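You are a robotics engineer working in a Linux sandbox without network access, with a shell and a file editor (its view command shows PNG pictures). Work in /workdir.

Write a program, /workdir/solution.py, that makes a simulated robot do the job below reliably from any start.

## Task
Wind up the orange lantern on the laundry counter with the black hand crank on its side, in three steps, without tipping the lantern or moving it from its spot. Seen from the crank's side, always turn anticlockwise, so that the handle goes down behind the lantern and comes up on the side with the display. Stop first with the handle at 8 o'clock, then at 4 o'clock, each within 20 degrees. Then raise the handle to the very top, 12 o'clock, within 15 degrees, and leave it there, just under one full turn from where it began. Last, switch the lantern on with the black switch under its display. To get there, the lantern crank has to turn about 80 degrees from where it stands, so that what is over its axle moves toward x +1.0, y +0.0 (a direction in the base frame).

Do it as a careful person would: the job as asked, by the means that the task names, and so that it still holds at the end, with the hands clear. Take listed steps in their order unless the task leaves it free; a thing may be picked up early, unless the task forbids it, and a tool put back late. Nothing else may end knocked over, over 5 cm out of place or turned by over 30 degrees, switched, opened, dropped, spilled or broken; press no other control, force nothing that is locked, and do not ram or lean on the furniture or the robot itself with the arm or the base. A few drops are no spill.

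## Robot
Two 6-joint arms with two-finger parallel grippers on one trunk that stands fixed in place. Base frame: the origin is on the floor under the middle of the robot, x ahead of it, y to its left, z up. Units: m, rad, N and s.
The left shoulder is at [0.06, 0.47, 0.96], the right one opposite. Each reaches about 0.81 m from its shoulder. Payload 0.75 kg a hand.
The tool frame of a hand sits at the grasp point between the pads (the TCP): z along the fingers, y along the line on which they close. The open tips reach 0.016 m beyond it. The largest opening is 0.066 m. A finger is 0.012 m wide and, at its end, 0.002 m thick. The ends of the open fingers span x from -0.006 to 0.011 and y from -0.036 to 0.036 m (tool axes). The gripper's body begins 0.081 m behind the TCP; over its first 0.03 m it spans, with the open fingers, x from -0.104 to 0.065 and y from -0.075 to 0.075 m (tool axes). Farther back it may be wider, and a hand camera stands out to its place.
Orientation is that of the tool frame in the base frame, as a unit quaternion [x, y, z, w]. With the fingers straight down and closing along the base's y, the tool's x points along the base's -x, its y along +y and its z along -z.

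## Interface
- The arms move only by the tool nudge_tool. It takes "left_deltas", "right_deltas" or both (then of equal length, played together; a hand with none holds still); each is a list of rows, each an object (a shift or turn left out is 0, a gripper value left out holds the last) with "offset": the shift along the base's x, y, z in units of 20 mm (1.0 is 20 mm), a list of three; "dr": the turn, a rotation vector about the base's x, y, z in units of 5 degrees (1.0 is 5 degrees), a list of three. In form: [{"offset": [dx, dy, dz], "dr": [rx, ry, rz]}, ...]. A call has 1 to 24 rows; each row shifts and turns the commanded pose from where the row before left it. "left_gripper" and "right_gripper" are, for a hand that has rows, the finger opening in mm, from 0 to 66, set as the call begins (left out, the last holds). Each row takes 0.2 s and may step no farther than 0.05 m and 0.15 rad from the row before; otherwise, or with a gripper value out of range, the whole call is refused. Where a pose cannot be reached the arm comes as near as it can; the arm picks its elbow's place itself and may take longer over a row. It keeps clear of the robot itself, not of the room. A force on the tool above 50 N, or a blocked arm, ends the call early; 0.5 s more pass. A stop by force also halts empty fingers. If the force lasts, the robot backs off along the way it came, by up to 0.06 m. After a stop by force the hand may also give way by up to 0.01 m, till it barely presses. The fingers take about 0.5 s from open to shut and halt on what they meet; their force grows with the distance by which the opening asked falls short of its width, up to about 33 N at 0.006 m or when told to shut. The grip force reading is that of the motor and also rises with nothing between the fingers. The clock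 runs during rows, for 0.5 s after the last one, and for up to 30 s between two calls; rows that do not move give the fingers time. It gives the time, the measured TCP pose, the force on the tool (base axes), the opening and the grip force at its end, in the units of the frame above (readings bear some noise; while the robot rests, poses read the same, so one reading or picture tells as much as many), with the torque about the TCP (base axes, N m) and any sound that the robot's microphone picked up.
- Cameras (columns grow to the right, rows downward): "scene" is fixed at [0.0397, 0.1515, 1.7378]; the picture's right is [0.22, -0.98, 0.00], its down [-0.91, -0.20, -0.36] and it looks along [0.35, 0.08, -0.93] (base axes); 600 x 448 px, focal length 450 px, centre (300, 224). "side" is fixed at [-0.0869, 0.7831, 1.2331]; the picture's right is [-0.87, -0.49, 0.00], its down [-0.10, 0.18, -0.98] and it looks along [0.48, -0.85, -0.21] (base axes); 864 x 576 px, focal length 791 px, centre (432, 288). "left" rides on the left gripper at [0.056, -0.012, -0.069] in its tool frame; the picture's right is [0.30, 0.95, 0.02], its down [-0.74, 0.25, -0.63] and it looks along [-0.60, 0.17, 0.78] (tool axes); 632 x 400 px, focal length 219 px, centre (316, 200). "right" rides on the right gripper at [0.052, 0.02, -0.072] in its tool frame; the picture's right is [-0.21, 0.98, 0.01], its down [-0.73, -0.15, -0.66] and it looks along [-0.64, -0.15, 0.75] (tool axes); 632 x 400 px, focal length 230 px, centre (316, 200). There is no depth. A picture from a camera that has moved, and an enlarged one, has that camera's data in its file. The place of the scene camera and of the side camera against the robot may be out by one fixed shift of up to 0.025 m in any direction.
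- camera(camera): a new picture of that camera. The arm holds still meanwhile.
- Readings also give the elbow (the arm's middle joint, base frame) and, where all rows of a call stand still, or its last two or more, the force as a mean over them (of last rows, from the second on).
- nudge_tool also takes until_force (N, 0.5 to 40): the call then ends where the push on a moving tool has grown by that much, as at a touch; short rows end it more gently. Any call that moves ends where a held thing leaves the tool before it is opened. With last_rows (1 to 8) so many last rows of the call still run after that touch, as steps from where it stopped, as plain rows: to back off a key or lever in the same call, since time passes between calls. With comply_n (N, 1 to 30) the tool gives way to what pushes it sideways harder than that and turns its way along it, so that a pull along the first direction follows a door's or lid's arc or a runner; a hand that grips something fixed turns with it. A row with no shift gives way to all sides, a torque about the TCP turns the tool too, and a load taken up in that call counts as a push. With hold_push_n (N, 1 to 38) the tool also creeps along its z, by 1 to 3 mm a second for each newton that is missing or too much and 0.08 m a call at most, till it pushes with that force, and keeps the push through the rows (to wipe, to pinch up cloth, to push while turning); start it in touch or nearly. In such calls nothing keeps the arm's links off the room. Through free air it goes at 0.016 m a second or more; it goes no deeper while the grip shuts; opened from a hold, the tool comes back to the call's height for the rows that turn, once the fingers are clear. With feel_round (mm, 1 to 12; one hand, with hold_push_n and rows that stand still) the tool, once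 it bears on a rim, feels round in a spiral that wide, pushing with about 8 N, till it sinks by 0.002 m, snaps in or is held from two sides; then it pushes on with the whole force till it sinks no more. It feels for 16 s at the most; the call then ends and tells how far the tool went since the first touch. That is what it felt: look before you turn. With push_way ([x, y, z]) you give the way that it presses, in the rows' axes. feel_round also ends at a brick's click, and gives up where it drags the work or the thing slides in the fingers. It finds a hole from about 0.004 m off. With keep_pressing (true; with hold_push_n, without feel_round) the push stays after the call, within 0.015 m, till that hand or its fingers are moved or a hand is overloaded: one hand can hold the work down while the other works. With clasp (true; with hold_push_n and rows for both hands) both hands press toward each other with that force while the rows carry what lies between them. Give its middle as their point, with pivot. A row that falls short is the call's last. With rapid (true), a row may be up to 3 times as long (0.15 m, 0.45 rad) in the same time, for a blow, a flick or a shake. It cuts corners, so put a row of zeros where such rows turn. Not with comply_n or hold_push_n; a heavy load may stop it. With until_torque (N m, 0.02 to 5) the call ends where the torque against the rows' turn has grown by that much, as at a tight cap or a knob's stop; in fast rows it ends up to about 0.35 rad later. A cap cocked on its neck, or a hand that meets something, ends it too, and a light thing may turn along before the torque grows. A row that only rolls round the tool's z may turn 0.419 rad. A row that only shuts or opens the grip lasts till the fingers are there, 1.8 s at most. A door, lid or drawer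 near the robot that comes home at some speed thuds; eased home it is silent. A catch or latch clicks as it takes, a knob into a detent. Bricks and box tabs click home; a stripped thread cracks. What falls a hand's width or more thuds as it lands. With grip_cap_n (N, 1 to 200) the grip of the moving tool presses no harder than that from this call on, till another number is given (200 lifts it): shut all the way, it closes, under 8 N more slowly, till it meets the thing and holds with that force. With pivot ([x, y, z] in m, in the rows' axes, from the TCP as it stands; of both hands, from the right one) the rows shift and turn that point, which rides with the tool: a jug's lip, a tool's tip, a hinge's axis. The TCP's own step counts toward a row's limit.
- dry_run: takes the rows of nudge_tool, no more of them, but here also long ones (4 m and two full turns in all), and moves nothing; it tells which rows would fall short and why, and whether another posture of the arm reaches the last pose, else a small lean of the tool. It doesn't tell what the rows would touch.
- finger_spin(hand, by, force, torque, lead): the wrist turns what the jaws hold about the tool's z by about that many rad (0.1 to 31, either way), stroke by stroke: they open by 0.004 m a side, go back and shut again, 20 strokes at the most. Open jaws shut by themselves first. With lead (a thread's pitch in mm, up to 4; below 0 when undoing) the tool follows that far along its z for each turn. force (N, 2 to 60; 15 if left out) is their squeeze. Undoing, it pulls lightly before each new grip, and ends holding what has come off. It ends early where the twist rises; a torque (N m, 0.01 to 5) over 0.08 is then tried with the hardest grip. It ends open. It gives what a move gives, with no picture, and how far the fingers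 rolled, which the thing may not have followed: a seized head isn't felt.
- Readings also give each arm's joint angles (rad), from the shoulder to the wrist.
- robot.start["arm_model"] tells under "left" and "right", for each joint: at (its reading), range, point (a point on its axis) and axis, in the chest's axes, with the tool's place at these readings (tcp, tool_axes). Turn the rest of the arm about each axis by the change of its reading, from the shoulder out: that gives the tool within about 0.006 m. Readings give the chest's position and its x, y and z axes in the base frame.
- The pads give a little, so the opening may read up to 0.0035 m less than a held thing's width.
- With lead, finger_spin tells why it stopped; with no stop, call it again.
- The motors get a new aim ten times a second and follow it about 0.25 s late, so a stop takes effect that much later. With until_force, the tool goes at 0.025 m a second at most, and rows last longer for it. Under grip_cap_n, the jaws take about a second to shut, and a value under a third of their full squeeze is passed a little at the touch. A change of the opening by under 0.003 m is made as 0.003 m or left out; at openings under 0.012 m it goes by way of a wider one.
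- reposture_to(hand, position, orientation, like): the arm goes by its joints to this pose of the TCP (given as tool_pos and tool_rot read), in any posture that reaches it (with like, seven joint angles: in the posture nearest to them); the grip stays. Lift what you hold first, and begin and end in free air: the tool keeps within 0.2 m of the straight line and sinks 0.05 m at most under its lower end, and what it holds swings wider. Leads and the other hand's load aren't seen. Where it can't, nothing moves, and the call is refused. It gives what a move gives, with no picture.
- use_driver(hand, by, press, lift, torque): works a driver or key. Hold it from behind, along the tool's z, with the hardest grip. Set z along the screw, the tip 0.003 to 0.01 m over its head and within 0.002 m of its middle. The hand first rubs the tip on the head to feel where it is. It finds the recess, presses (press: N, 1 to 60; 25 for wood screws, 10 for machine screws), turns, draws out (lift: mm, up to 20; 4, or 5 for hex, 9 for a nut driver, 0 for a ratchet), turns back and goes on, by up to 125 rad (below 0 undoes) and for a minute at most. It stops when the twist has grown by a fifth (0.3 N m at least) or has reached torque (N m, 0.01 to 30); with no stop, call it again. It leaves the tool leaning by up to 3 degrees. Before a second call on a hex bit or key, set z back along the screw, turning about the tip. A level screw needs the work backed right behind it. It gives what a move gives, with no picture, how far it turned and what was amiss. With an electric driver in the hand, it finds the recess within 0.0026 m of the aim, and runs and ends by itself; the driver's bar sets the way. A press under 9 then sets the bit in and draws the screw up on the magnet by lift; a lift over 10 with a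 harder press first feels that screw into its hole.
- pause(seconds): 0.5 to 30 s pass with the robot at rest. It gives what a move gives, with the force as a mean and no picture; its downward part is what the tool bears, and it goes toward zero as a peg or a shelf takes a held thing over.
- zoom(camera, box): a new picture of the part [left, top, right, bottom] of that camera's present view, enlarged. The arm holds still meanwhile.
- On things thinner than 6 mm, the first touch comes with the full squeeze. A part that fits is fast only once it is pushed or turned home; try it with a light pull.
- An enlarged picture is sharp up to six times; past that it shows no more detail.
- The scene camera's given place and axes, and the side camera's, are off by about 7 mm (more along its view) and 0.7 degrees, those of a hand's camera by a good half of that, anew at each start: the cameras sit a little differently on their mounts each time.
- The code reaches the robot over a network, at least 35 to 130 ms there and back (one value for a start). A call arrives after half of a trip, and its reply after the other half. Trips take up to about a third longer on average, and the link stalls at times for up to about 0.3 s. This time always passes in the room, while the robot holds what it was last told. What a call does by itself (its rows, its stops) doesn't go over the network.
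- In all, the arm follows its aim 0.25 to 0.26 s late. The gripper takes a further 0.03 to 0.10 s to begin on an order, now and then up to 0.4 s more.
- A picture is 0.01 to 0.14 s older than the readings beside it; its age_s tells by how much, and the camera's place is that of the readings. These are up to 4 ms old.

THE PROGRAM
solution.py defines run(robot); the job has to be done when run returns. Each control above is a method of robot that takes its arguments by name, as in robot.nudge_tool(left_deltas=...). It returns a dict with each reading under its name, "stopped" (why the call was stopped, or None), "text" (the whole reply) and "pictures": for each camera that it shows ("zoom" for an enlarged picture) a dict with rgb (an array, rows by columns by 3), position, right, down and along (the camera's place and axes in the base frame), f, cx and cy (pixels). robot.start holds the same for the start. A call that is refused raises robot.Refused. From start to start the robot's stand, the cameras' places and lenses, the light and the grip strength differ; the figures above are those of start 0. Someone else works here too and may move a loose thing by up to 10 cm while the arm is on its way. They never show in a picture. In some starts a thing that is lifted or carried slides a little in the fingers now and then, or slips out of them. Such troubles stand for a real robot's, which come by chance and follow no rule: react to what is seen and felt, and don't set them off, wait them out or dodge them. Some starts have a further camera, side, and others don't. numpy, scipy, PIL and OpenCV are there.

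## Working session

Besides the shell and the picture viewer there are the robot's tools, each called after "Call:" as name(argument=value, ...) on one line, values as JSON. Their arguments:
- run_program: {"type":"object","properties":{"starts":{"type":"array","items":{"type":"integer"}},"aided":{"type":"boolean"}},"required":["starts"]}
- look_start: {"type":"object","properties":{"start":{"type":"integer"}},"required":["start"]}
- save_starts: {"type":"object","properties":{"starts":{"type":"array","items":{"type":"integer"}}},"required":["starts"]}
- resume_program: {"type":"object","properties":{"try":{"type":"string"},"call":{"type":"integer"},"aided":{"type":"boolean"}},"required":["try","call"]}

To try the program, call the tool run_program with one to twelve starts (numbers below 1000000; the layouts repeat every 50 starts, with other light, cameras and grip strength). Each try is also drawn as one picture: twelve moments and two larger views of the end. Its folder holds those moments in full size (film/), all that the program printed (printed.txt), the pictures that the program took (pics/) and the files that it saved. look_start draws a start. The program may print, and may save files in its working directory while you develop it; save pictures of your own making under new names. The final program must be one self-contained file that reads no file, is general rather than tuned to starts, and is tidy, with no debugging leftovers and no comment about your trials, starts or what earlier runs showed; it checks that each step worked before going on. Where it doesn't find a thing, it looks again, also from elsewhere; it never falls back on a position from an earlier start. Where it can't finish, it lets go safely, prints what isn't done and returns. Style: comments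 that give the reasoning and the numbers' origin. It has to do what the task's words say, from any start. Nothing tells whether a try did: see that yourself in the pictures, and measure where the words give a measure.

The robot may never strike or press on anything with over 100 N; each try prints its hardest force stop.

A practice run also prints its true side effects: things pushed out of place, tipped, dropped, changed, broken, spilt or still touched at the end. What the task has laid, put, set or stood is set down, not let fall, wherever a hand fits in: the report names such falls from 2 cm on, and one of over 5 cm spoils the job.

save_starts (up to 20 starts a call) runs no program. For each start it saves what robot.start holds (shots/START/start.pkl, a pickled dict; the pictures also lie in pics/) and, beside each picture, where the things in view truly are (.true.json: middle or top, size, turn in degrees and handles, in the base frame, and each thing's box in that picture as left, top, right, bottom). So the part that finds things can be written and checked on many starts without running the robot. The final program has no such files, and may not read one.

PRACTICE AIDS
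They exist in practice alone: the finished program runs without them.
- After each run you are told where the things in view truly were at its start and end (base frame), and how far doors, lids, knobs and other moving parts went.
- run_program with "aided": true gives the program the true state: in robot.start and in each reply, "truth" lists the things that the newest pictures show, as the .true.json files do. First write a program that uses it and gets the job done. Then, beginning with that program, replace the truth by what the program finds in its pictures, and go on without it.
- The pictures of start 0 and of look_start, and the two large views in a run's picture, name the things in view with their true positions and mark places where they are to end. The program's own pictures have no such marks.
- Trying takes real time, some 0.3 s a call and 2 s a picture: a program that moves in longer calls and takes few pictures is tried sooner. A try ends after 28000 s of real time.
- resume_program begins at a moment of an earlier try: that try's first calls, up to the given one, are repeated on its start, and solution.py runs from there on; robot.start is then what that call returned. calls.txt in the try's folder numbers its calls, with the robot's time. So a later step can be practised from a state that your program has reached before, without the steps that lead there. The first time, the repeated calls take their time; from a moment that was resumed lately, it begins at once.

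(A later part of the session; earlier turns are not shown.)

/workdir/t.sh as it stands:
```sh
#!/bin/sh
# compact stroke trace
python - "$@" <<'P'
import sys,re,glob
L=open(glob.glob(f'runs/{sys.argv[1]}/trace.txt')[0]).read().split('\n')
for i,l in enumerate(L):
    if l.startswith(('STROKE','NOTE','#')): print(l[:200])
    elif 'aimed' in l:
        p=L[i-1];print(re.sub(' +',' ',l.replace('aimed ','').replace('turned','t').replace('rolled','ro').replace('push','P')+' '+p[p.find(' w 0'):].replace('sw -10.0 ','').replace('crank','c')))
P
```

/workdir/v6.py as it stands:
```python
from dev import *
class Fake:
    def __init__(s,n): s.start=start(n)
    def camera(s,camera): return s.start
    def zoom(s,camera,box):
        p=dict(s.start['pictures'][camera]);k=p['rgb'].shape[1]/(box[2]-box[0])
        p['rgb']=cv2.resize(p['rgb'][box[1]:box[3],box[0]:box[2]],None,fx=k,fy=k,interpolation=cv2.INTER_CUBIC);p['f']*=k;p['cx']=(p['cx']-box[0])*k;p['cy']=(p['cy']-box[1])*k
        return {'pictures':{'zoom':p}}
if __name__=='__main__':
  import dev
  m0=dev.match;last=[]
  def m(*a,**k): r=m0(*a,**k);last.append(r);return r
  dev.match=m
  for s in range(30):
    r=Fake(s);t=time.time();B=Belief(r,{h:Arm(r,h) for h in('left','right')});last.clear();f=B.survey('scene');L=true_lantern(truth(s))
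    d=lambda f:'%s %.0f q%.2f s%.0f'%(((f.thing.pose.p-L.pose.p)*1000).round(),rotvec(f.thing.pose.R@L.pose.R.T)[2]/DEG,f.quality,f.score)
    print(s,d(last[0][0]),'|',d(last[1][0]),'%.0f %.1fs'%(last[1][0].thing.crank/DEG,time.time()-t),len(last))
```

```bash
cd /workdir && ./t.sh 032_start9 | cut -c1-150
```

```text
#   sweep q0.69 crank 40.2 sup 0.78 54 || crank 40.0 sw -10.0 d[0 0] yaw +0 tilt 0
# hold dip 22.0 0.10671090336120059
# held [-0.4, 0.5, 29.3] [0.1 0.7 1.1] || crank 40.0 sw -10.0 d[0 0] yaw +0 tilt 0
STROKE 38/118:40 e9 False
 8.0 t 3.4 ro 8.8 est 43.7 P [7. 0. 0.] felt [11. 1.1 -0.8] r 47.2 a 75.1 w 0.0155 || c 40.2 d[ 1 -1] yaw +0 tilt 0
 11.4 t 5.6 ro 17.5 est 45.9 P [ 8.8 -0.6 0.4] felt [13.8 2.5 -3.8] r 48.1 a 74.9 w 0.0149 || c 41.4 d[ 1 -1] yaw +0 tilt 0
 13.6 t 12.8 ro 26.4 est 53.1 P [11.2 -1.8 2.3] felt [12.8 -1.7 0.6] r 48.2 a 75.1 w 0.0149 || c 48.6 d[ 1 -1] yaw +0 tilt 0
 20.8 t 20.6 ro 35.0 est 60.9 P [11.5 -0.9 2. ] felt [13.3 -3.2 2.6] r 48.2 a 75.2 w 0.0149 || c 57.2 d[ 1 -1] yaw +0 tilt 0
 28.6 t 28.0 ro 43.6 est 68.4 P [11.6 0.7 0.7] felt [10.9 -3.8 3.9] r 48.1 a 75.6 w 0.0149 || c 65.2 d[ 1 -1] yaw +0 tilt 0
 36.0 t 36.2 ro 52.5 est 76.5 P [11.8 2.6 -1.3] felt [13.6 -3. 1.4] r 47.9 a 75.8 w 0.0149 || c 73.7 d[ 1 -1] yaw +0 tilt 0
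 40.0 t 41.9 ro 57.5 est 82.2 P [11.7 4. -1.9] felt [12.2 -2.7 0.4] r 47.8 a 75.7 w 0.0146 || c 79.2 d[ 1 -1] yaw +0 tilt 0
#   sweep q0.66 crank 80.2 sup 0.53 82 || crank 79.6 sw -10.0 d[ 1 -1] yaw +0 tilt 0
STROKE 42/82:20 e11 True
 8.0 t 1.1 ro 8.7 est 81.5 P [7. 0. 0.] felt [ 8.6 4.5 -6. ] r 46.9 a 74.8 w 0.0152 || c 80.2 d[ 1 -1] yaw +0 tilt 0
 9.1 t 2.3 ro 17.6 est 82.7 P [ 9.8 -2.3 3. ] felt [13.2 -0.1 -0.8] r 47.6 a 75.3 w 0.0146 || c 80.2 d[ 1 -1] yaw +0 tilt 0
 10.3 t 11.5 ro 27.2 est 91.9 P [12.5 -2.2 3.4] felt [14.8 -2.1 0.7] r 47.5 a 75.1 w 0.0146 || c 89.5 d[ 1 -1] yaw +0 tilt 0
#   sweep q0.66 crank 90.7 sup 0.52 89 || crank 89.8 sw -10.0 d[ 1 -1] yaw +0 tilt 0
STROKE 34/90:29 e1 True
 8.0 t 2.6 ro 8.6 est 93.3 P [7. 0. 0.] felt [ 9.5 3.4 -4.3] r 44.5 a 75.7 w 0.0167 || c 92.3 d[ 1 -1] yaw +0 tilt 0
 10.6 t 7.4 ro 17.3 est 98.0 P [ 9.1 -1.7 2.2] felt [11.3 -0.3 0.5] r 44.2 a 75.9 w 0.0167 || c 97.5 d[ 1 -1] yaw +0 tilt 0
 15.4 t 16.2 ro 26.4 est 106.9 P [10.5 -1.5 1.9] felt [10.8 1.7 -1.7] r 44.2 a 75.7 w 0.0167 || c 106.2 d[ 1 -1] yaw +0 tilt 0
 24.2 t 22.7 ro 35.2 est 113.3 P [10.1 -2.4 2.8] felt [ 8.4 0.8 -1.5] r 44.3 a 75.9 w 0.0167 || c 112.7 d[ 1 -1] yaw +0 tilt 0
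#   sweep q0.65 crank 113.0 sup 0.51 107 || crank 112.7 sw -10.0 d[ 1 -1] yaw +0 tilt 0
STROKE 42/66:7 e7 True
 6.9 t 0.6 ro 7.7 est 113.7 P [7. 0. 0.] felt [10.2 1. -1.7] r 46.2 a 76.3 w 0.0155 || c 113.7 d[ 1 -1] yaw +0 tilt 0
#   sweep q0.63 crank 114.3 sup 0.51 115 || crank 113.8 sw -10.0 d[ 1 -1] yaw +0 tilt 0
# stop 114.30904033699036 || crank 113.8 sw -10.0 d[ 1 -1] yaw +0 tilt 0
STROKE 42/46:42 e1 False
 8.0 t 1.4 ro 8.9 est 115.6 P [7. 0. 0.] felt [12.4 -1.5 0.6] r 45.5 a 74.9 w 0.0158 || c 114.1 d[ 1 -1] yaw +0 tilt 0
 9.4 t 7.3 ro 18.5 est 121.5 P [ 9.6 0.8 -0.3] felt [11.8 -1.5 0.7] r 47.0 a 75.3 w 0.0149 || c 118.7 d[ 1 -1] yaw +0 tilt 0
 15.3 t 15.1 ro 28.2 est 129.3 P [10.5 1.5 -0.6] felt [10.9 0.5 -0.3] r 47.3 a 75.4 w 0.0146 || c 126.0 d[ 1 -1] yaw +0 tilt 0
 23.1 t 24.7 ro 37.7 est 138.9 P [10.6 1.3 -0.5] felt [10.9 0.5 -1.4] r 47.4 a 75.3 w 0.0146 || c 135.5 d[ 1 -1] yaw +0 tilt 0
 32.7 t 32.8 ro 46.9 est 147.0 P [9.9 1. 0.2] felt [11.4 0.7 0.1] r 47.4 a 75.3 w 0.0143 || c 143.1 d[ 1 -1] yaw +0 tilt 0
 40.8 t 40.2 ro 56.6 est 154.4 P [9.9 0.6 0.1] felt [10.9 -1.4 -1. ] r 47.6 a 75.5 w 0.0143 || c 149.5 d[ 1 -1] yaw +0 tilt 0
#   sweep q0.77 crank 149.8 sup 0.71 85 || crank 149.5 sw -10.0 d[ 1 -1] yaw +0 tilt 0
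STROKE 42/38:45 e1 True
 8.0 t 2.3 ro 8.9 est 151.9 P [7. 0. 0.] felt [ 8.8 -0.8 0.9] r 45.8 a 77.2 w 0.0152 || c 149.9 d[0 0] yaw +0 tilt 0
 10.3 t 7.5 ro 17.9 est 157.1 P [ 9.3 0.4 -0.5] felt [ 9.7 0.8 -1.3] r 46.6 a 77.5 w 0.0149 || c 154.8 d[0 0] yaw +0 tilt 0
 15.5 t 15.1 ro 26.7 est 164.7 P [10.4 0. 0.2] felt [ 8.6 -0.1 -2.3] r 46.9 a 77.2 w 0.0149 || c 162.1 d[0 0] yaw +0 tilt 0
 23.1 t 23.6 ro 35.4 est 173.2 P [10.6 0.1 1.3] felt [ 7.7 0. -1.1] r 47.2 a 77.3 w 0.0149 || c 170.4 d[0 0] yaw +1 tilt 0
 31.6 t 31.7 ro 44.0 est 181.3 P [10.4 0.1 1.9] felt [ 8.5 -0.5 0.4] r 47.3 a 77.4 w 0.0146 || c 178.2 d[0 0] yaw +1 tilt 0
 39.7 t 37.9 ro 53.8 est 187.5 P [10.3 0.3 1.7] felt [ 7.7 -0.9 -0.9] r 48.1 a 77.6 w 0.0143 || c 182.4 d[-1 0] yaw +1 tilt 0
#   sweep q0.75 crank 182.5 sup 0.67 107 || crank 182.4 sw -10.0 d[-1  0] yaw +1 tilt 0
STROKE 42/30:57 e0 True
 8.0 t 4.8 ro 9.2 est 187.3 P [7. 0. 0.] felt [ 7.3 -0.5 -0.2] r 46.7 a 78.3 w 0.0155 || c 183.1 d[-3 1] yaw +3 tilt 0
 12.8 t 12.3 ro 18.7 est 194.8 P [8.3 0.3 0.1] felt [ 6.8 -0.6 -0.6] r 48.9 a 77.4 w 0.0149 || c 184.8 d[-5 1] yaw +5 tilt 0
 20.3 t 20.3 ro 28.2 est 202.8 P [8.5 0.6 0.4] felt [5.5 0.3 0.8] r 50.3 a 76.9 w 0.0149 || c 192.9 d[-5 1] yaw +6 tilt 0
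#   sweep q0.69 crank 193.2 sup 0.65 109 || crank 192.9 sw -10.0 d[-5  1] yaw +6 tilt 0
STROKE 42/30:47 e3 True
 8.0 t 7.2 ro 9.1 est 200.0 P [7. 0. 0.] felt [6.3 1.2 1.7] r 46.2 a 78.6 w 0.0161 || c 195.2 d[-7 1] yaw +8 tilt 0
 15.2 t 16.7 ro 18.5 est 209.5 P [ 7.3 -0.6 -0.8] felt [ 6.1 -4.1 2.5] r 48.6 a 76.4 w 0.0164 || c 199.1 d[-9 -1] yaw +11 tilt 0
 24.7 t 24.8 ro 27.7 est 217.6 P [ 6.7 1.5 -2.1] felt [ 7.1 -3.6 3.3] r 50.2 a 75.8 w 0.0164 || c 207.8 d[-9 -1] yaw +11 tilt 0
#   sweep q0.68 crank 208.1 sup 0.62 108 || crank 207.9 sw -10.0 d[-10  -1] yaw +11 tilt 0
STROKE 38/18:32 e10 True
 8.0 t 6.2 ro 9.5 est 214.1 P [7. 0. 0.] felt [4.9 1.2 1.9] r 47.2 a 75.0 w 0.0158 || c 212.5 d[-10 -1] yaw +12 tilt 0
 14.2 t 14.1 ro 18.7 est 222.0 P [ 7.7 -0.6 -1. ] felt [ 6.7 -3.3 -0.2] r 48.0 a 74.2 w 0.0158 || c 219.9 d[-10 -1] yaw +13 tilt 0
 22.1 t 22.3 ro 27.8 est 230.2 P [ 7.8 1. -0.9] felt [ 7.6 -1.8 1.9] r 48.9 a 73.8 w 0.0158 || c 228.2 d[-10 -1] yaw +13 tilt 0
 30.3 t 30.8 ro 36.8 est 238.7 P [ 7.7 1.9 -1.8] felt [ 8.6 -3.3 0.5] r 49.1 a 73.6 w 0.0155 || c 236.8 d[-10 -1] yaw +13 tilt 0
#   sweep q0.64 crank 237.4 sup 0.50 86 || crank 236.9 sw -10.0 d[-11  -1] yaw +13 tilt 0
# stop 237.35243350556323 || crank 236.9 sw -10.0 d[-11  -1] yaw +13 tilt 0
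STROKE 38/14:40 e9 True
 8.0 t 7.8 ro 9.0 est 245.1 P [7. 0. 0.] felt [ 6.4 -1.3 -0.6] r 45.1 a 76.7 w 0.0164 || c 244.2 d[-11 -1] yaw +13 tilt 0
 15.8 t 14.8 ro 17.3 est 252.1 P [7.1 0.7 0.3] felt [ 5.8 -1. -0.7] r 45.0 a 76.6 w 0.0164 || c 251.7 d[-11 -1] yaw +13 tilt 0
 22.8 t 23.2 ro 25.7 est 260.5 P [7.5 1.2 0.7] felt [ 8.6 -1.1 -1.4] r 45.0 a 76.8 w 0.0164 || c 260.0 d[-11 -1] yaw +13 tilt 0
 31.2 t 29.5 ro 33.6 est 266.9 P [7.3 1.7 1.4] felt [10.4 -3.2 -2.6] r 45.0 a 76.9 w 0.0164 || c 266.7 d[-11 -1] yaw +13 tilt 0
 37.5 t 37.1 ro 41.6 est 274.4 P [8. 3.3 2.7] felt [ 9.1 -0.9 1. ] r 45.1 a 77.0 w 0.0164 || c 274.2 d[-11 -1] yaw +13 tilt 0
 39.5 t 38.8 ro 43.9 est 276.1 P [8.2 3.7 2.2] felt [10.6 -0.7 -2. ] r 45.1 a 76.9 w 0.0164 || c 276.0 d[-11 -1] yaw +13 tilt 0
#   sweep q0.69 crank 277.1 sup 0.49 65 || crank 276.1 sw -10.0 d[-11  -1] yaw +13 tilt 0
STROKE 42/18:39 e7 True
 8.0 t 5.9 ro 8.0 est 282.8 P [7. 0. 0.] felt [12.1 -0.5 -0.7] r 45.3 a 76.1 w 0.0155 || c 282.1 d[-11 -1] yaw +13 tilt 0
 13.9 t 13.0 ro 15.9 est 289.9 P [7.9 0.2 0.3] felt [12.8 0.2 -1.4] r 45.1 a 76.2 w 0.0155 || c 288.9 d[-11 -1] yaw +13 tilt 0
 21.0 t 19.6 ro 23.5 est 296.5 P [8.2 0.1 1. ] felt [11.6 0.3 0.4] r 45.2 a 76.3 w 0.0155 || c 295.7 d[-11 -1] yaw +13 tilt 0
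 27.6 t 22.6 ro 31.0 est 299.5 P [ 8.8 -0. 0.9] felt [14. 0.8 1.9] r 44.5 a 77.1 w 0.0152 || c 299.2 d[-11 -1] yaw +13 tilt 0
 30.6 t 29.7 ro 38.5 est 306.6 P [10.8 -0.4 -0.1] felt [13.8 0.1 0.9] r 44.3 a 76.9 w 0.0152 || c 305.9 d[-10 -1] yaw +12 tilt 0
 37.7 t 36.7 ro 45.8 est 313.6 P [11.1 -0.5 -0.5] felt [13.3 -0.8 -0.8] r 44.1 a 76.8 w 0.0152 || c 311.7 d[-10 -2] yaw +12 tilt 0
 39.4 t 38.5 ro 47.7 est 315.4 P [11.5 -0.1 -0.1] felt [13.5 0.7 -0.6] r 43.6 a 76.5 w 0.0152 || c 313.0 d[-9 -2] yaw +12 tilt 1
#   sweep q0.63 crank 314.3 sup 0.53 64 || crank 313.1 sw -10.0 d[-10  -1] yaw +12 tilt 0
STROKE 42/26:42 e5 True
 8.0 t 0.0 ro 9.7 est 313.9 P [7. 0. 0.] felt [ 9.1 -2.4 -2.7] r 44.6 a 75.3 w 0.0161 || c 313.2 d[-9 -2] yaw +11 tilt 0
 8.0 t 6.0 ro 18.7 est 319.9 P [10.2 1.2 1.3] felt [ 9.6 -1.5 1.3] r 44.3 a 75.5 w 0.0158 || c 319.0 d[-9 -2] yaw +11 tilt 0
 14.0 t 13.3 ro 27.5 est 327.2 P [11. 2. 0.7] felt [14.9 5. 0. ] r 44.3 a 75.5 w 0.0158 || c 326.4 d[-9 -2] yaw +11 tilt 0
 21.3 t 18.3 ro 36.3 est 332.2 P [11.3 -0.5 0.7] felt [14.5 3.8 -0.1] r 42.3 a 76.0 w 0.0155 || c 328.8 d[-8 -2] yaw +10 tilt 0
 26.3 t 26.0 ro 44.7 est 339.8 P [12.5 -2.4 0.7] felt [12. 0.8 1.5] r 42.4 a 76.2 w 0.0155 || c 335.9 d[-8 -2] yaw +10 tilt 0
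 34.0 t 34.2 ro 53.1 est 348.1 P [12.6 -2.8 -0. ] felt [12.1 -2.1 0.3] r 42.6 a 75.6 w 0.0152 || c 343.7 d[-7 -2] yaw +9 tilt 0
 41.7 t 41.3 ro 61.3 est 355.2 P [12.5 -1.8 -0.2] felt [12.2 -1.2 1.1] r 43.1 a 75.2 w 0.0152 || c 350.3 d[-7 -2] yaw +9 tilt 0
#   sweep q0.68 crank 351.4 sup 0.64 89 || crank 350.4 sw -10.0 d[-7 -2] yaw +9 tilt 0
# stop 351.36085277436945 || crank 350.4 sw -10.0 d[-7 -2] yaw +9 tilt 0
# press left [  0.  15. -15.]
NOTE None {'heard': 'click'}
# pressed 0 [-52.8  -1.7  60.4] || crank 350.4 sw 10.0 d[-7 -3] yaw +9 tilt 0
```

View /workdir/runs/032_start9/film.png

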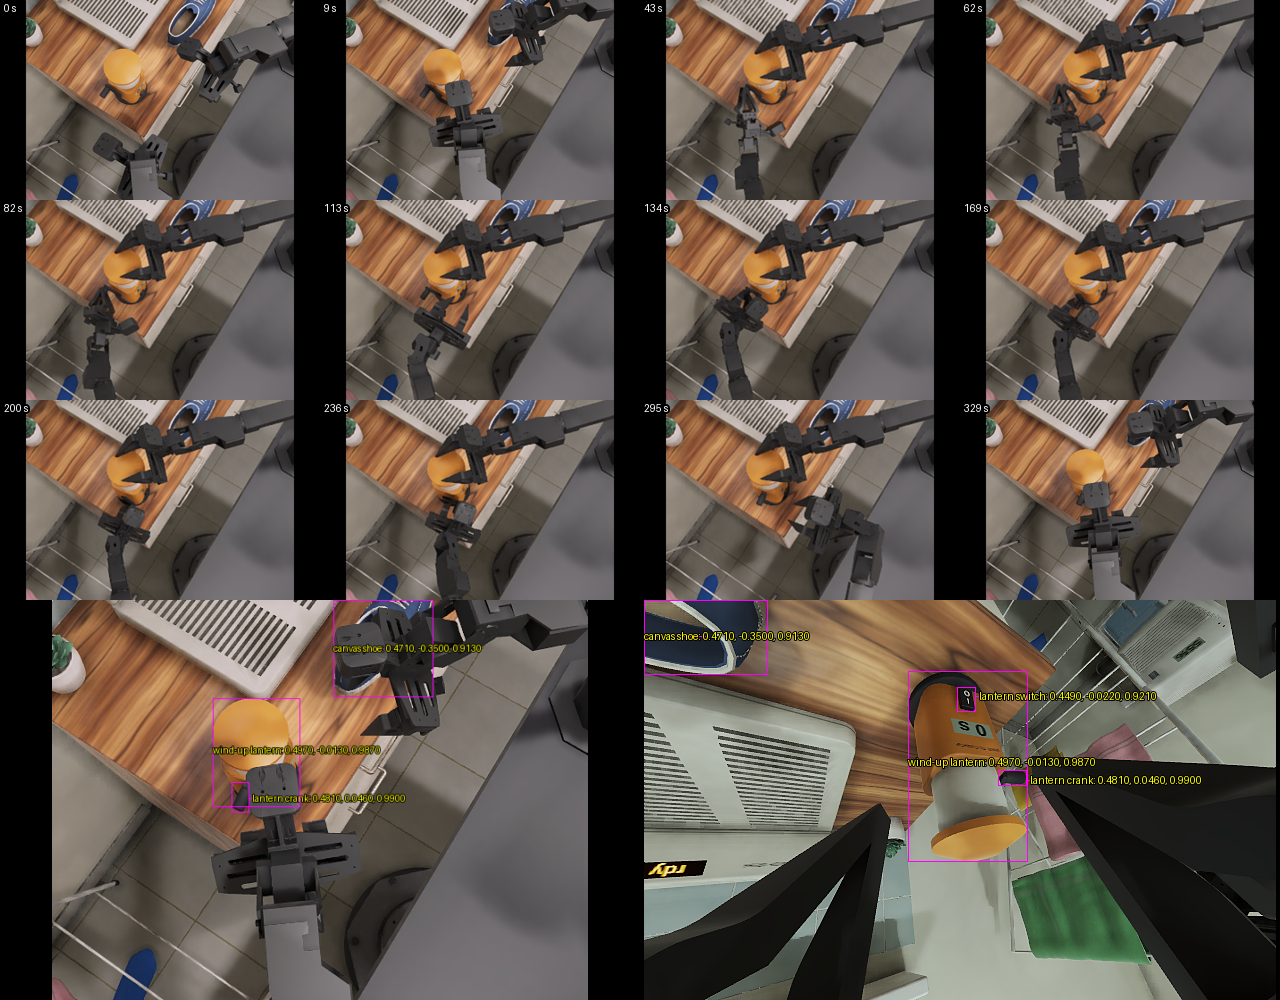

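```bash
cd /workdir && for d in runs/02[89]_* runs/03*; do echo -n "$d "; grep -h "^# h" $d/trace.txt | head -2 | cut -c1-60 | tr '\n' ' '; python - $d <<'P'
import pickle,sys,numpy as np
log=pickle.load(open(sys.argv[1]+'/log.pkl','rb'))
f=[np.linalg.norm(e['o']['right_contact_force']) for e in log if 'o' in e and e['hand']=='left' and e['o']['time_s']>35]
print('right force med %.0f max %.0f'%(np.median(f),max(f)))
P
done
```

```text
runs/028_start1 # hold dip 21.0 0.08754626984455194 # held [8.6, 10.5, 35.9] [0.  1.3 0.3] || crank 40.0 sw -10. right force med 35 max 39
runs/028_start3 right force med 25 max 25
runs/028_start6 # hold dip 18.0 0.0767838638509476 # held [2.3, 4.3, 29.9] [1.2 0.1 0.1] || crank 40.0 sw -10.0 right force med 33 max 35
runs/029_start0 # hold dip 14.0 0.040029102582125 # held [6.3, 6.9, 23.6] [ 0.5 -1.5 -0.3] || crank 40.0 sw -1 right force med 26 max 29
runs/029_start10 # hold dip 21.0 0.13677670263383424 # held [3.2, 8.1, 36.5] [ 2.1 -1.2  1.4] || crank 40.0 sw -1 right force med 33 max 38
runs/029_start16 # hold dip 18.0 0.08657454643839935 # held [1.1, 4.9, 32.2] [-1.1  1.6  0.8] || crank 40.0 sw -1 right force med 33 max 36
runs/029_start2 # hold dip 18.0 0.06498209657745724 # held [8.7, 15.7, 36.6] [0.6 0.6 0.2] || crank 40.0 sw -10. right force med 39 max 41
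runs/029_start20 # hold dip 20.0 0.08901173579431054 # held [1.2, 0.4, 29.8] [ 1.  -0.6  0.7] || crank 40.0 sw -1 right force med 35 max 37
runs/029_start3 # hold dip 18.0 0.07627496145915769 # held [1.4, 0.2, 31.0] [-0.6  1.5  1.1] || crank 40.0 sw -1 right force med 32 max 37
runs/030_start2 # hold dip 18.0 0.06512148084051828 # held [8.5, 13.9, 35.3] [0.6 1.  0.2] || crank 40.0 sw -10. right force med 39 max 44
runs/030_start25 # hold dip 16.0 0.05235225909052543 # held [8.2, 12.2, 35.3] [-0.5  1.5  0.3] || crank 40.0 sw - right force med 41 max 45
runs/030_start26 # hold dip 20.0 0.08606450543959188 # held [2.4, 1.3, 33.4] [0.6 0.  0.3] || crank 40.0 sw -10.0 right force med 35 max 37
runs/030_start3 # hold dip 18.0 0.07627609882037101 # held [10.1, 15.5, 39.1] [1.1 1.2 1. ] || crank 40.0 sw -10 right force med 32 max 44
runs/030_start6 # hold dip 18.0 0.0762973139328117 # held [2.7, 0.3, 28.6] [ 1.2  0.  -0. ] || crank 40.0 sw -1 right force med 30 max 32
runs/031_start12 # hold dip 18.0 0.06964011007781756 # held [4.3, 6.0, 32.4] [ 2.1 -0.6  0.1] || crank 40.0 sw -1 right force med 35 max 37
runs/031_start15 # hold dip 18.0 0.07793398866065504 # held [5.1, 7.6, 35.0] [ 1.4 -0.   0.6] || crank 40.0 sw -1 right force med 36 max 38
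runs/031_start22 # hold dip 20.0 0.10768711396975161 # held [9.9, 9.2, 35.9] [1.6 0.7 0.4] || crank 40.0 sw -10.0 right force med 37 max 41
runs/031_start23 # hold dip 14.999999999999998 0.044390413586533284 # held [0.8, 4.5, 30.5] [ 1.3  0.6 -0.4] || crank 40.0 sw -1 right force med 32 max 34
runs/031_start27 # hold dip 24.0 0.12362162129043675 # held [3.2, 5.0, 35.9] [0.4 1.2 1.2] || crank 40.0 sw -10.0 right force med 38 max 41
runs/031_start4 # hold dip 21.0 0.08501328623850557 # held [1.9, 2.9, 29.6] [-0.   1.4 -0.5] || crank 40.0 sw -1 right force med 32 max 35
runs/031_start7 # hold dip 18.0 0.06381268104317561 # held [0.6, 2.9, 30.5] [ 1.8 -0.1  0.7] || crank 40.0 sw -1 right force med 32 max 35
runs/031_start9 # hold dip 22.0 0.10695569164247298 # held [-0.9, 0.3, 29.0] [1.1 0.4 1.1] || crank 40.0 sw -10. right force med 31 max 33
runs/032_start11 # hold dip 18.0 0.09116250505641421 # held [3.9, 9.9, 33.4] [ 0.3 -0.4  1.3] || crank 40.0 sw -1 right force med 35 max 37
runs/032_start14 # hold dip 21.0 0.07836619646692511 # held [-3.1, -4.2, 28.2] [-0.1  1.6  0.9] || crank 40.0 sw  right force med 30 max 32
runs/032_start2 # hold dip 18.0 0.06458817446564058 # held [8.0, 13.1, 36.0] [0.7 1.1 0.2] || crank 40.0 sw -10. right force med 36 max 42
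runs/032_start5 # hold dip 21.0 0.12428785197263292 # held [-3.8, -3.6, 28.2] [0.1 0.3 0.7] || crank 40.0 sw -10 right force med 31 max 33
runs/032_start8 # hold dip 24.0 0.1235435167636495 # held [8.8, 9.5, 38.2] [-0.3  1.9  0.9] || crank 40.0 sw -1 right force med 39 max 41
runs/032_start9 # hold dip 22.0 0.10671090336120059 # held [-0.4, 0.5, 29.3] [0.1 0.7 1.1] || crank 40.0 sw -10. right force med 31 max 33
```

```bash
cd /workdir && for d in 031_start7 032_start8 031_start22 029_start10; do echo $d; sed -n '/^# press left/,/^# pressed/p' runs/$d/trace.txt | cut -c1-150; done
```

```text
031_start7
# press left [-60.  15. -30.]
200.0 l 8  err [-0.1 -2.3 -1.2] [ 0.2  0.4 -0.6] F [ 11  -9 -10] w 0.0399 || crank 355.3 sw -10.0 d[ 0 -2] yaw +2 tilt 0
215.6 l 52  err [-0.9  2.9 -3.7] [0.5 0.2 0.5] F [1 0 5] w 0.0399 || crank 355.3 sw -10.0 d[ 0 -2] yaw +2 tilt 0
   pic 24 q0.64 n453 [0.3 1.4 0.4] [ 0.3 -0.1  0.8  0.3] crank 355.5 sup 0.64 56 chi 1 || crank 355.3 sw -10.0 d[ 0 -2] yaw +2 tilt 0
218.9 l 9  err [ 0.8  0.2 -1.4] [-0.2  0.1 -0.1] F [-8 18  3] w 0.0399 || crank 355.3 sw -10.0 d[ 0 -2] yaw +2 tilt 0
   pic 25 q0.59 n516 [-0.8  0.7  0.2] [0.  0.2 0.5 0.2] crank 355.7 sup 0.47 43 chi 1 || crank 355.3 sw -10.0 d[ 0 -2] yaw +2 tilt 0
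221.1 l 3 {'left_gripper': 0} err [ 1.4 -0.9 -2.6] [ 0.1 -0.1 -0.5] F [-8 16  1] w 0.0 || crank 355.3 sw -10.0 d[ 0 -2] yaw +2 tilt 0
222.5 l 4  err [ 0.2  1.4 -7.9] [ 0.7  0.3 -0.2] F [  7 -20  -7] w 0.0 || crank 355.3 sw -10.0 d[ 0 -2] yaw +2 tilt 0
   pic 26 q0.46 n172 [ 0.5  0.8 -0.3] [-0.1 -0.1  0.1  0. ] crank 355.7 sup 0.00 0 chi 1 || crank 355.3 sw -10.0 d[ 0 -2] yaw +2 tilt 0
224.2 l 2  err [-0.1  0.2 -3.1] [0.1 0.1 0. ] F [  6 -20  -8] w 0.0 || crank 355.3 sw -10.0 d[ 0 -2] yaw +2 tilt 0
225.2 l 2  err [ 0.6  0.7 -2.6] [0.2 0.1 0. ] F [  4 -13  -8] w 0.0 || crank 355.3 sw -10.0 d[ 0 -2] yaw +2 tilt 0
226.2 l 2  err [ 0.3  0.5 -1.5] [ 0.3  0.  -0.1] F [  4 -10  -7] w 0.0 || crank 355.3 sw -10.0 d[ 0 -2] yaw +2 tilt 0
227.3 l 3  err [-4.2 -5.6  3.9] [-0.2 -0.1 -0.4] F [  5 -22  -7] w 0.0 || crank 355.3 sw -9.8 d[ 0 -2] yaw +2 tilt 0
228.3 l 2  err [-3.6 -4.7  5.5] [-0.4 -0.3 -0.5] F [  3 -19  -6] w 0.0 || crank 355.3 sw -9.7 d[ 0 -2] yaw +2 tilt 0
229.3 l 2  err [-2.9 -4.3  6.3] [-0.7 -0.2 -0.4] F [  4 -21  -5] w 0.0 || crank 355.3 sw -9.7 d[ 0 -2] yaw +2 tilt 0
230.3 l 2  err [-2.4 -3.7  7.2] [-0.7 -0.4 -0.6] F [  1 -22   0] w 0.0 || crank 355.3 sw -9.5 d[ 0 -2] yaw +2 tilt 0
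231.2 l 2  err [-2.4 -3.6  7.9] [-0.9 -0.4 -0.4] F [ -2 -24   0] w 0.0 || crank 355.3 sw -9.3 d[ 0 -2] yaw +2 tilt 0
232.2 l 2  err [-1.6 -3.1  8.9] [-1.  -0.6 -0.3] F [ -3 -23  -3] w 0.0 || crank 355.3 sw -9.1 d[ 0 -2] yaw +2 tilt 0
NOTE None {'heard': 'click'}
233.2 l 2  err [ 0.6  0.1 10.3] [-0.8 -0.8  0.3] F [ -7 -19  -3] w 0.0 || crank 355.3 sw 10.0 d[ 0 -2] yaw +2 tilt 0
# pressed 18 [-50.3  -0.4  67.9] || crank 355.3 sw 10.0 d[ 0 -2] yaw +2 tilt 0
032_start8
# press left [-30.  20. -30.]
163.8 l 7  err [-0.4  0.3 -0.9] [-0.4  0.3  0.1] F [  7 -10  -2] w 0.0398 || crank 358.0 sw -10.0 d[0 0] yaw +0 tilt 0
169.8 l 20  err [-1.1 -0.5 -3.6] [ 0.7  0.3 -0.2] F [-1 25  1] w 0.0398 || crank 358.0 sw -10.0 d[0 0] yaw +0 tilt 0
   pic 21 q0.76 n377 [1.1 1.6 0.3] [ 0.1 -0.1  0.2  0. ] crank 358.2 sup 0.70 64 chi 0 || crank 358.0 sw -10.0 d[0 0] yaw +0 tilt 0
173.2 l 9  err [ -4.   -0.4 -13.8] [1.3 1.1 0.1] F [  3 -26  -5] w 0.0398 || crank 358.0 sw -10.0 d[0 0] yaw +0 tilt 0
   pic 22 q0.75 n419 [-0.4 -0.5  0.4] [ 0.   0.1 -0.   0. ] crank 358.2 sup 0.59 56 chi 0 || crank 358.0 sw -10.0 d[0 0] yaw +0 tilt 0
175.5 l 3 {'left_gripper': 0} err [ -3.   -0.3 -14.9] [1.2 0.8 0.1] F [  2 -21  -5] w 0.0 || crank 358.0 sw -10.0 d[0 0] yaw +0 tilt 0
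176.9 l 4  err [-1.9 -0.3 -5.1] [0.3 0.3 0.2] F [  3 -24  -5] w 0.0 || crank 358.0 sw -10.0 d[0 0] yaw +0 tilt 0
   pic 23 q0.77 n246 [ 0.3  0.8 -0.3] [-0.1 -0.1  0.4  0.1] crank 358.2 sup 0.00 0 chi 1 || crank 358.0 sw -10.0 d[0 0] yaw +0 tilt 0
178.6 l 2  err [-1.   0.5 -1.8] [ 0.3  0.4 -0.2] F [  2 -23  -5] w 0.0 || crank 358.0 sw -10.0 d[0 0] yaw +0 tilt 0
179.6 l 2  err [-0.1  0.   1.8] [-0.5 -0.2  0.2] F [ 0 -4 -6] w 0.0 || crank 358.0 sw -10.0 d[0 0] yaw +0 tilt 0
180.9 l 4  err [-4.5 -4.7  1.3] [-0.4 -0.2 -0.6] F [  2 -24  -4] w 0.0 || crank 358.0 sw -9.6 d[0 0] yaw +0 tilt 0
181.9 l 2  err [-4.5 -4.5  1.3] [-0.2 -0.3 -1. ] F [ -2 -17  -4] w 0.0 || crank 358.0 sw -9.2 d[0 0] yaw +0 tilt 0
182.8 l 2  err [-4.4 -4.4  1.3] [-0.3 -0.2 -1.1] F [ -3 -18  -4] w 0.0 || crank 358.0 sw -8.9 d[0 0] yaw +0 tilt 0
183.8 l 2  err [-3.7 -3.4  1.9] [-0.2 -0.4 -0.9] F [ -2 -18  -4] w 0.0 || crank 358.0 sw -4.8 d[0 0] yaw +0 tilt 0
NOTE None {'heard': 'click'}
184.8 l 2  err [-0.9 -0.8  2.9] [-0.3 -0.6 -0.5] F [ -5 -28  -4] w 0.0 || crank 358.0 sw 10.0 d[1 0] yaw +0 tilt 0
# pressed 12 [-52.   -0.1  60.3] || crank 358.0 sw 10.0 d[1 0] yaw +0 tilt 0
031_start22
# press left [-40.  20. -30.]
174.8 l 8  err [-1.2 -0.3 -0.5] [ 0.4  0.1 -1. ] F [13 -8 -6] w 0.04 || crank 357.0 sw -10.0 d[-2  2] yaw +0 tilt 0
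188.3 l 45  err [ 1.4  0.5 -2.3] [0.1 0.1 0.3] F [-4 26  1] w 0.04 || crank 357.0 sw -10.0 d[-2  1] yaw +0 tilt 0
   pic 20 q0.69 n407 [1.2 4.  0. ] [ 0.3 -0.   0.9  0.5] crank 357.3 sup 0.63 58 chi 2 || crank 357.0 sw -10.0 d[-2  1] yaw +0 tilt 0
191.9 l 9  err [ 0.   1.2 -1. ] [-0.5  0.   0.3] F [-8 26  1] w 0.04 || crank 357.0 sw -10.0 d[-2  1] yaw +0 tilt 0
   pic 21 q0.70 n478 [-0.6  0.3  0.2] [ 0.   0.1  0.  -0.1] crank 357.3 sup 0.60 58 chi 0 || crank 357.0 sw -10.0 d[-2  1] yaw +0 tilt 0
194.7 l 3 {'left_gripper': 0} err [ 0.7  0.7 -1.9] [-0.2  0.   0.3] F [-7 18  1] w 0.0 || crank 357.0 sw -10.0 d[-2  1] yaw +0 tilt 0
196.1 l 4  err [-1.1  0.9 -6.4] [0.2 0.  0.2] F [  8 -27  -4] w 0.0 || crank 357.0 sw -10.0 d[-2  1] yaw +0 tilt 0
   pic 22 q0.74 n187 [ 0.5  0.6 -0.6] [-0.  -0.   0.1  0. ] crank 357.3 sup 0.00 0 chi 0 || crank 357.0 sw -10.0 d[-2  1] yaw +0 tilt 0
198.1 l 2  err [ 0.3  0.2 -2.5] [-0.   0.2  0.4] F [  8 -28  -5] w 0.0 || crank 357.0 sw -10.0 d[-2  1] yaw +0 tilt 0
199.2 l 2  err [ 0.4  0.7 -1.8] [ 0.4 -0.2  0.2] F [  8 -27  -5] w 0.0 || crank 357.0 sw -10.0 d[-2  1] yaw +0 tilt 0
200.4 l 3  err [-3.5 -4.   2.6] [-0.2  0.2 -0.7] F [  6 -25  -4] w 0.0 || crank 357.0 sw 4.5 d[-2  1] yaw +0 tilt 0
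NOTE None {'heard': 'click'}
201.5 l 2  err [-2.5 -2.9  2.6] [-0.2 -0.1 -1. ] F [  5 -24  -5] w 0.0 || crank 357.0 sw 10.0 d[-2  1] yaw +0 tilt 0
# pressed 3 [-54.7  -0.5  60. ] || crank 357.0 sw 10.0 d[-2  1] yaw +0 tilt 0
029_start10
```

```bash
cd /workdir && cat k2.py p1.py; python k2.py 13 80 100 120 140 160 2>&1 | head -90
```

```text
from p1 import *
s=int(sys.argv[1]);r,J,B,P=setup(s);L=J.worker;H=J.holder;H.reading=P.on_cap(H,P.holding_dip(H));r.start['left_opening']=0.04
print(L.chain.lengths,L.chain.shoulder,L.chain.limits.T)
for flip in (0,1):
  for c in map(int,sys.argv[2:]):
    B.lantern.crank=c*DEG;print('crank',c,'flip',flip,' roll -60..140')
    for sl in range(20,96,6):
        row=''
        for ro in range(-60,141,8):
            p=Stroke(sl*DEG,ro*DEG).pose(B.lantern)
            if flip: p=p@Pose(PADS)@Pose(R=rot(np.pi*UP))@Pose(-PADS)
            v=[L.chain.spare_reach(p)-0.004,P.leeway(L,p)+1e-6,P.clearance(L,p,0.04,CRANK),P.elbow_room(L,p)/2];k=int(np.argmin(v));m=v[k]*1000
            row+=' %s%-2d'%('RJCK'[k],min(m,99)) if m>=0 else ' %s%-2d'%('rjck'[k],-m) if m>-12 else ' .  '
        if row.strip(' .'): print('%2d'%sl,row)
from v6 import *
_r=Planner.route
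def route(s,arm,goal):
    t=time.time();p=_r(s,arm,goal)
    if not p: out.append('<none %.0fs>'%(time.time()-t));return p
    q=np.array([arm.chain.angles(x) for x in [arm.pose()]+p]);j=abs(np.diff(q,axis=0)).max();k=min(s.elbow_room(arm,x) for x in p)
    if j>.4 or time.time()-t>8 or k<.005: out.append('<j%.1f %.0fs k%.0f>'%(j,time.time()-t,k*1000))
    return p
Planner.route=route
def say(*a): pass
def tr(): return ''
class Sim(Job):
    def move(s,arm,path,speed):
        if not path: raise Trouble('no way '+arm.hand)
        arm.reading=arm.aim=path[-1]
    def look(s,arm,crank=False): pass
def setup(s):
    r=Fake(s);J=Sim(r);B=J.belief;B.survey('scene');c=counter_corner(View(r.start['pictures']['scene']),B.lantern.pose.p);T=true_lantern(truth(s));c=c.shifted(T.pose.p-B.lantern.pose.p);B.lantern=T;J.plan=Planner(B,c);return r,J,B,J.plan
if __name__=='__main__':
  for s in (map(int,sys.argv[1:]) if sys.argv[1:] else range(30)):
    r,J,B,P=setup(s);t=time.time();out=[s,int(truth(s)['wind-up lantern']['yaw'])];L=J.worker;H=J.holder
    try:
        for a in J.arms: J.stand_back(a)
        d=P.holding_dip(H);J.approach(H,lambda:P.on_cap(H,d).shifted(0.02*UP),rot(-d*EY)@(-0.05*UP));H.reading=P.on_cap(H,d);q=H.chain.angles(H.reading);H.aim=H.chain.tool(q+H.chain.leverage(q)@[0,0,-27,0,0,0]/Chain.STIFFNESS);r.start['left_opening']=0.04;out.append('d%.0f/%.0f'%(d/DEG,1000*H.chain.spare_reach(H.reading)))
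        for goal in STOPS:
            while B.lantern.crank<goal-.01:
                k=P.stroke(L,goal);p=P.swivel(L,k.pose(B.lantern))
                if not p: J.approach(L,lambda:k.pose(B.lantern))
                L.reading=k.pose(B.lantern,k.span);B.lantern.crank+=k.span;out.append(('' if p else '*')+'%.0f/%.0f:%.0fe%.0f'%(k.slant/DEG,k.roll/DEG,k.span/DEG,k.ease*1000))
            out.append('|')
        a=P.press(L);g=press_pose(B.lantern,*a,0.03);out.append('sw %.0f %.0f %.0f e%.0f'%(a[0]/DEG,a[1]/DEG,a[2]/DEG,1000*P.ease(L,[g,press_pose(B.lantern,*a,0.02)],0)));J.approach(L,lambda:g)
        for a in (L,H): J.stand_back(a)
    except (Trouble,IndexError) as e: out.append(e)
    print(*out,'%.0fs'%(time.time()-t),flush=True)
[0.3059 0.3    0.1997] [0.06   0.4701 0.9599] [[-3.0543 -1.6194 -0.1611 -3.0543 -1.8326 -3.0543]
 [ 3.0543  1.4174  2.9107  3.0543  2.1991  3.0543]]
crank 80 flip 0  roll -60..140
62  .   .   .   .   .   .   .   .   .   .   .   .   .   .   .   .   j11 j1  j9  j2  c11 .   .   .   .   .  
68  .   .   .   .   .   .   .   .   .   .   .   .   .   .   .   r11 C1  j1  K0  c3  c11 .   .   .   .   .  
74  .   .   .   .   .   .   .   .   .   .   .   .   .   .   .   c10 c4  j9  C1  c7  .   .   .   .   .   .  
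80  .   .   .   .   .   .   .   .   .   .   .   .   .   .   .   .   c11 .   c5  c8  .   .   .   .   .   .  
crank 100 flip 0  roll -60..140
62  .   .   .   .   .   .   .   .   .   .   .   .   .   .   .   .   .   j3  c6  .   .   .   .   .   .   .  
68  .   .   .   .   .   .   .   .   .   .   .   .   .   .   .   j9  c2  j7  c5  .   .   .   .   .   .   .  
74  .   .   .   .   .   .   .   .   .   .   .   .   .   .   .   c11 c8  .   c5  .   .   .   .   .   .   .  
80  .   .   .   .   .   .   .   .   .   .   .   .   .   .   .   .   .   c9  c8  .   .   .   .   .   .   .  
crank 120 flip 0  roll -60..140
62  .   .   .   .   .   .   .   .   .   .   .   .   .   .   .   .   j5  c11 .   .   .   .   .   .   .   .  
68  .   .   .   .   .   .   .   .   .   .   .   .   .   .   .   c5  C1  .   .   .   .   .   .   .   .   .  
74  .   .   .   .   .   .   .   .   .   .   .   .   .   .   .   c11 c3  c9  .   .   .   .   .   .   .   .  
80  .   .   .   .   .   .   .   .   .   .   .   .   .   .   .   .   c10 c8  .   .   .   .   .   .   .   .  
crank 140 flip 0  roll -60..140
62  .   .   .   .   .   .   .   .   .   .   .   .   .   .   .   j5  c6  .   .   .   .   .   .   .   .   .  
68  .   .   .   .   .   .   .   .   .   .   .   .   .   .   j10 K1  c7  .   .   .   .   .   .   .   .   .  
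74  .   .   .   .   .   .   .   .   .   .   .   .   .   .   c11 c1  c7  .   .   .   .   .   .   .   .   .  
80  .   .   .   .   .   .   .   .   .   .   .   .   .   .   .   c8  c6  .   .   .   .   .   .   .   .   .  
86  .   .   .   .   .   .   .   .   .   .   .   .   .   .   .   .   c8  .   .   .   .   .   .   .   .   .  
crank 160 flip 0  roll -60..140
56  .   .   .   .   .   .   .   .   .   .   .   .   .   .   .   j6  k5  .   .   .   .   .   .   .   .   .  
62  .   .   .   .   .   .   .   .   .   .   .   .   .   .   j6  k2  c4  .   .   .   .   .   .   .   .   .  
68  .   .   .   .   .   .   .   .   .   .   .   .   .   r11 K1  K1  c7  .   .   .   .   .   .   .   .   .  
74  .   .   .   .   .   .   .   .   .   .   .   .   .   c10 C1  C4  .   .   .   .   .   .   .   .   .   .  
80  .   .   .   .   .   .   .   .   .   .   .   .   .   .   c4  c0  .   .   .   .   .   .   .   .   .   .  
86  .   .   .   .   .   .   .   .   .   .   .   .   .   .   c11 c2  .   .   .   .   .   .   .   .   .   .  
92  .   .   .   .   .   .   .   .   .   .   .   .   .   .   .   c11 .   .   .   .   .   .   .   .   .   .  
crank 80 flip 1  roll -60..140
62  .   .   .   .   .   .   .   .   .   .   .   .   .   .   .   .   j11 j5  j2  j5  .   .   .   .   .   .  
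68  .   .   .   .   .   .   .   .   .   .   .   .   .   .   .   .   c11 c11 c8  c8  c11 .   .   .   .   .  
crank 100 flip 1  roll -60..140
62  .   .   .   .   .   .   .   .   .   .   .   .   .   .   .   .   .   j6  c6  .   .   .   .   .   .   .  
68  .   .   .   .   .   .   .   .   .   .   .   .   .   .   .   .   .   c11 c8  .   .   .   .   .   .   .  
crank 120 flip 1  roll -60..140
62  .   .   .   .   .   .   .   .   .   .   .   .   .   .   .   .   j9  c11 .   .   .   .   .   .   .   .  
68  .   .   .   .   .   .   .   .   .   .   .   .   .   .   .   .   c11 c10 .   .   .   .   .   .   .   .  
crank 140 flip 1  roll -60..140
62  .   .   .   .   .   .   .   .   .   .   .   .   .   .   .   .   c5  .   .   .   .   .   .   .   .   .  
68  .   .   .   .   .   .   .   .   .   .   .   .   .   .   .   c9  c7  .   .   .   .   .   .   .   .   .  
crank 160 flip 1  roll -60..140
56  .   .   .   .   .   .   .   .   .   .   .   .   .   .   .   .   k4  .   .   .   .   .   .   .   .   .  
62  .   .   .   .   .   .   .   .   .   .   .   .   .   .   .   k3  k3  .   .   .   .   .   .   .   .   .  
68  .   .   .   .   .   .   .   .   .   .   .   .   .   .   c6  c1  c6  .   .   .   .   .   .   .   .   .  
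74  .   .   .   .   .   .   .   .   .   .   .   .   .   .   .   c9  c9  .   .   .   .   .   .   .   .   .  
```

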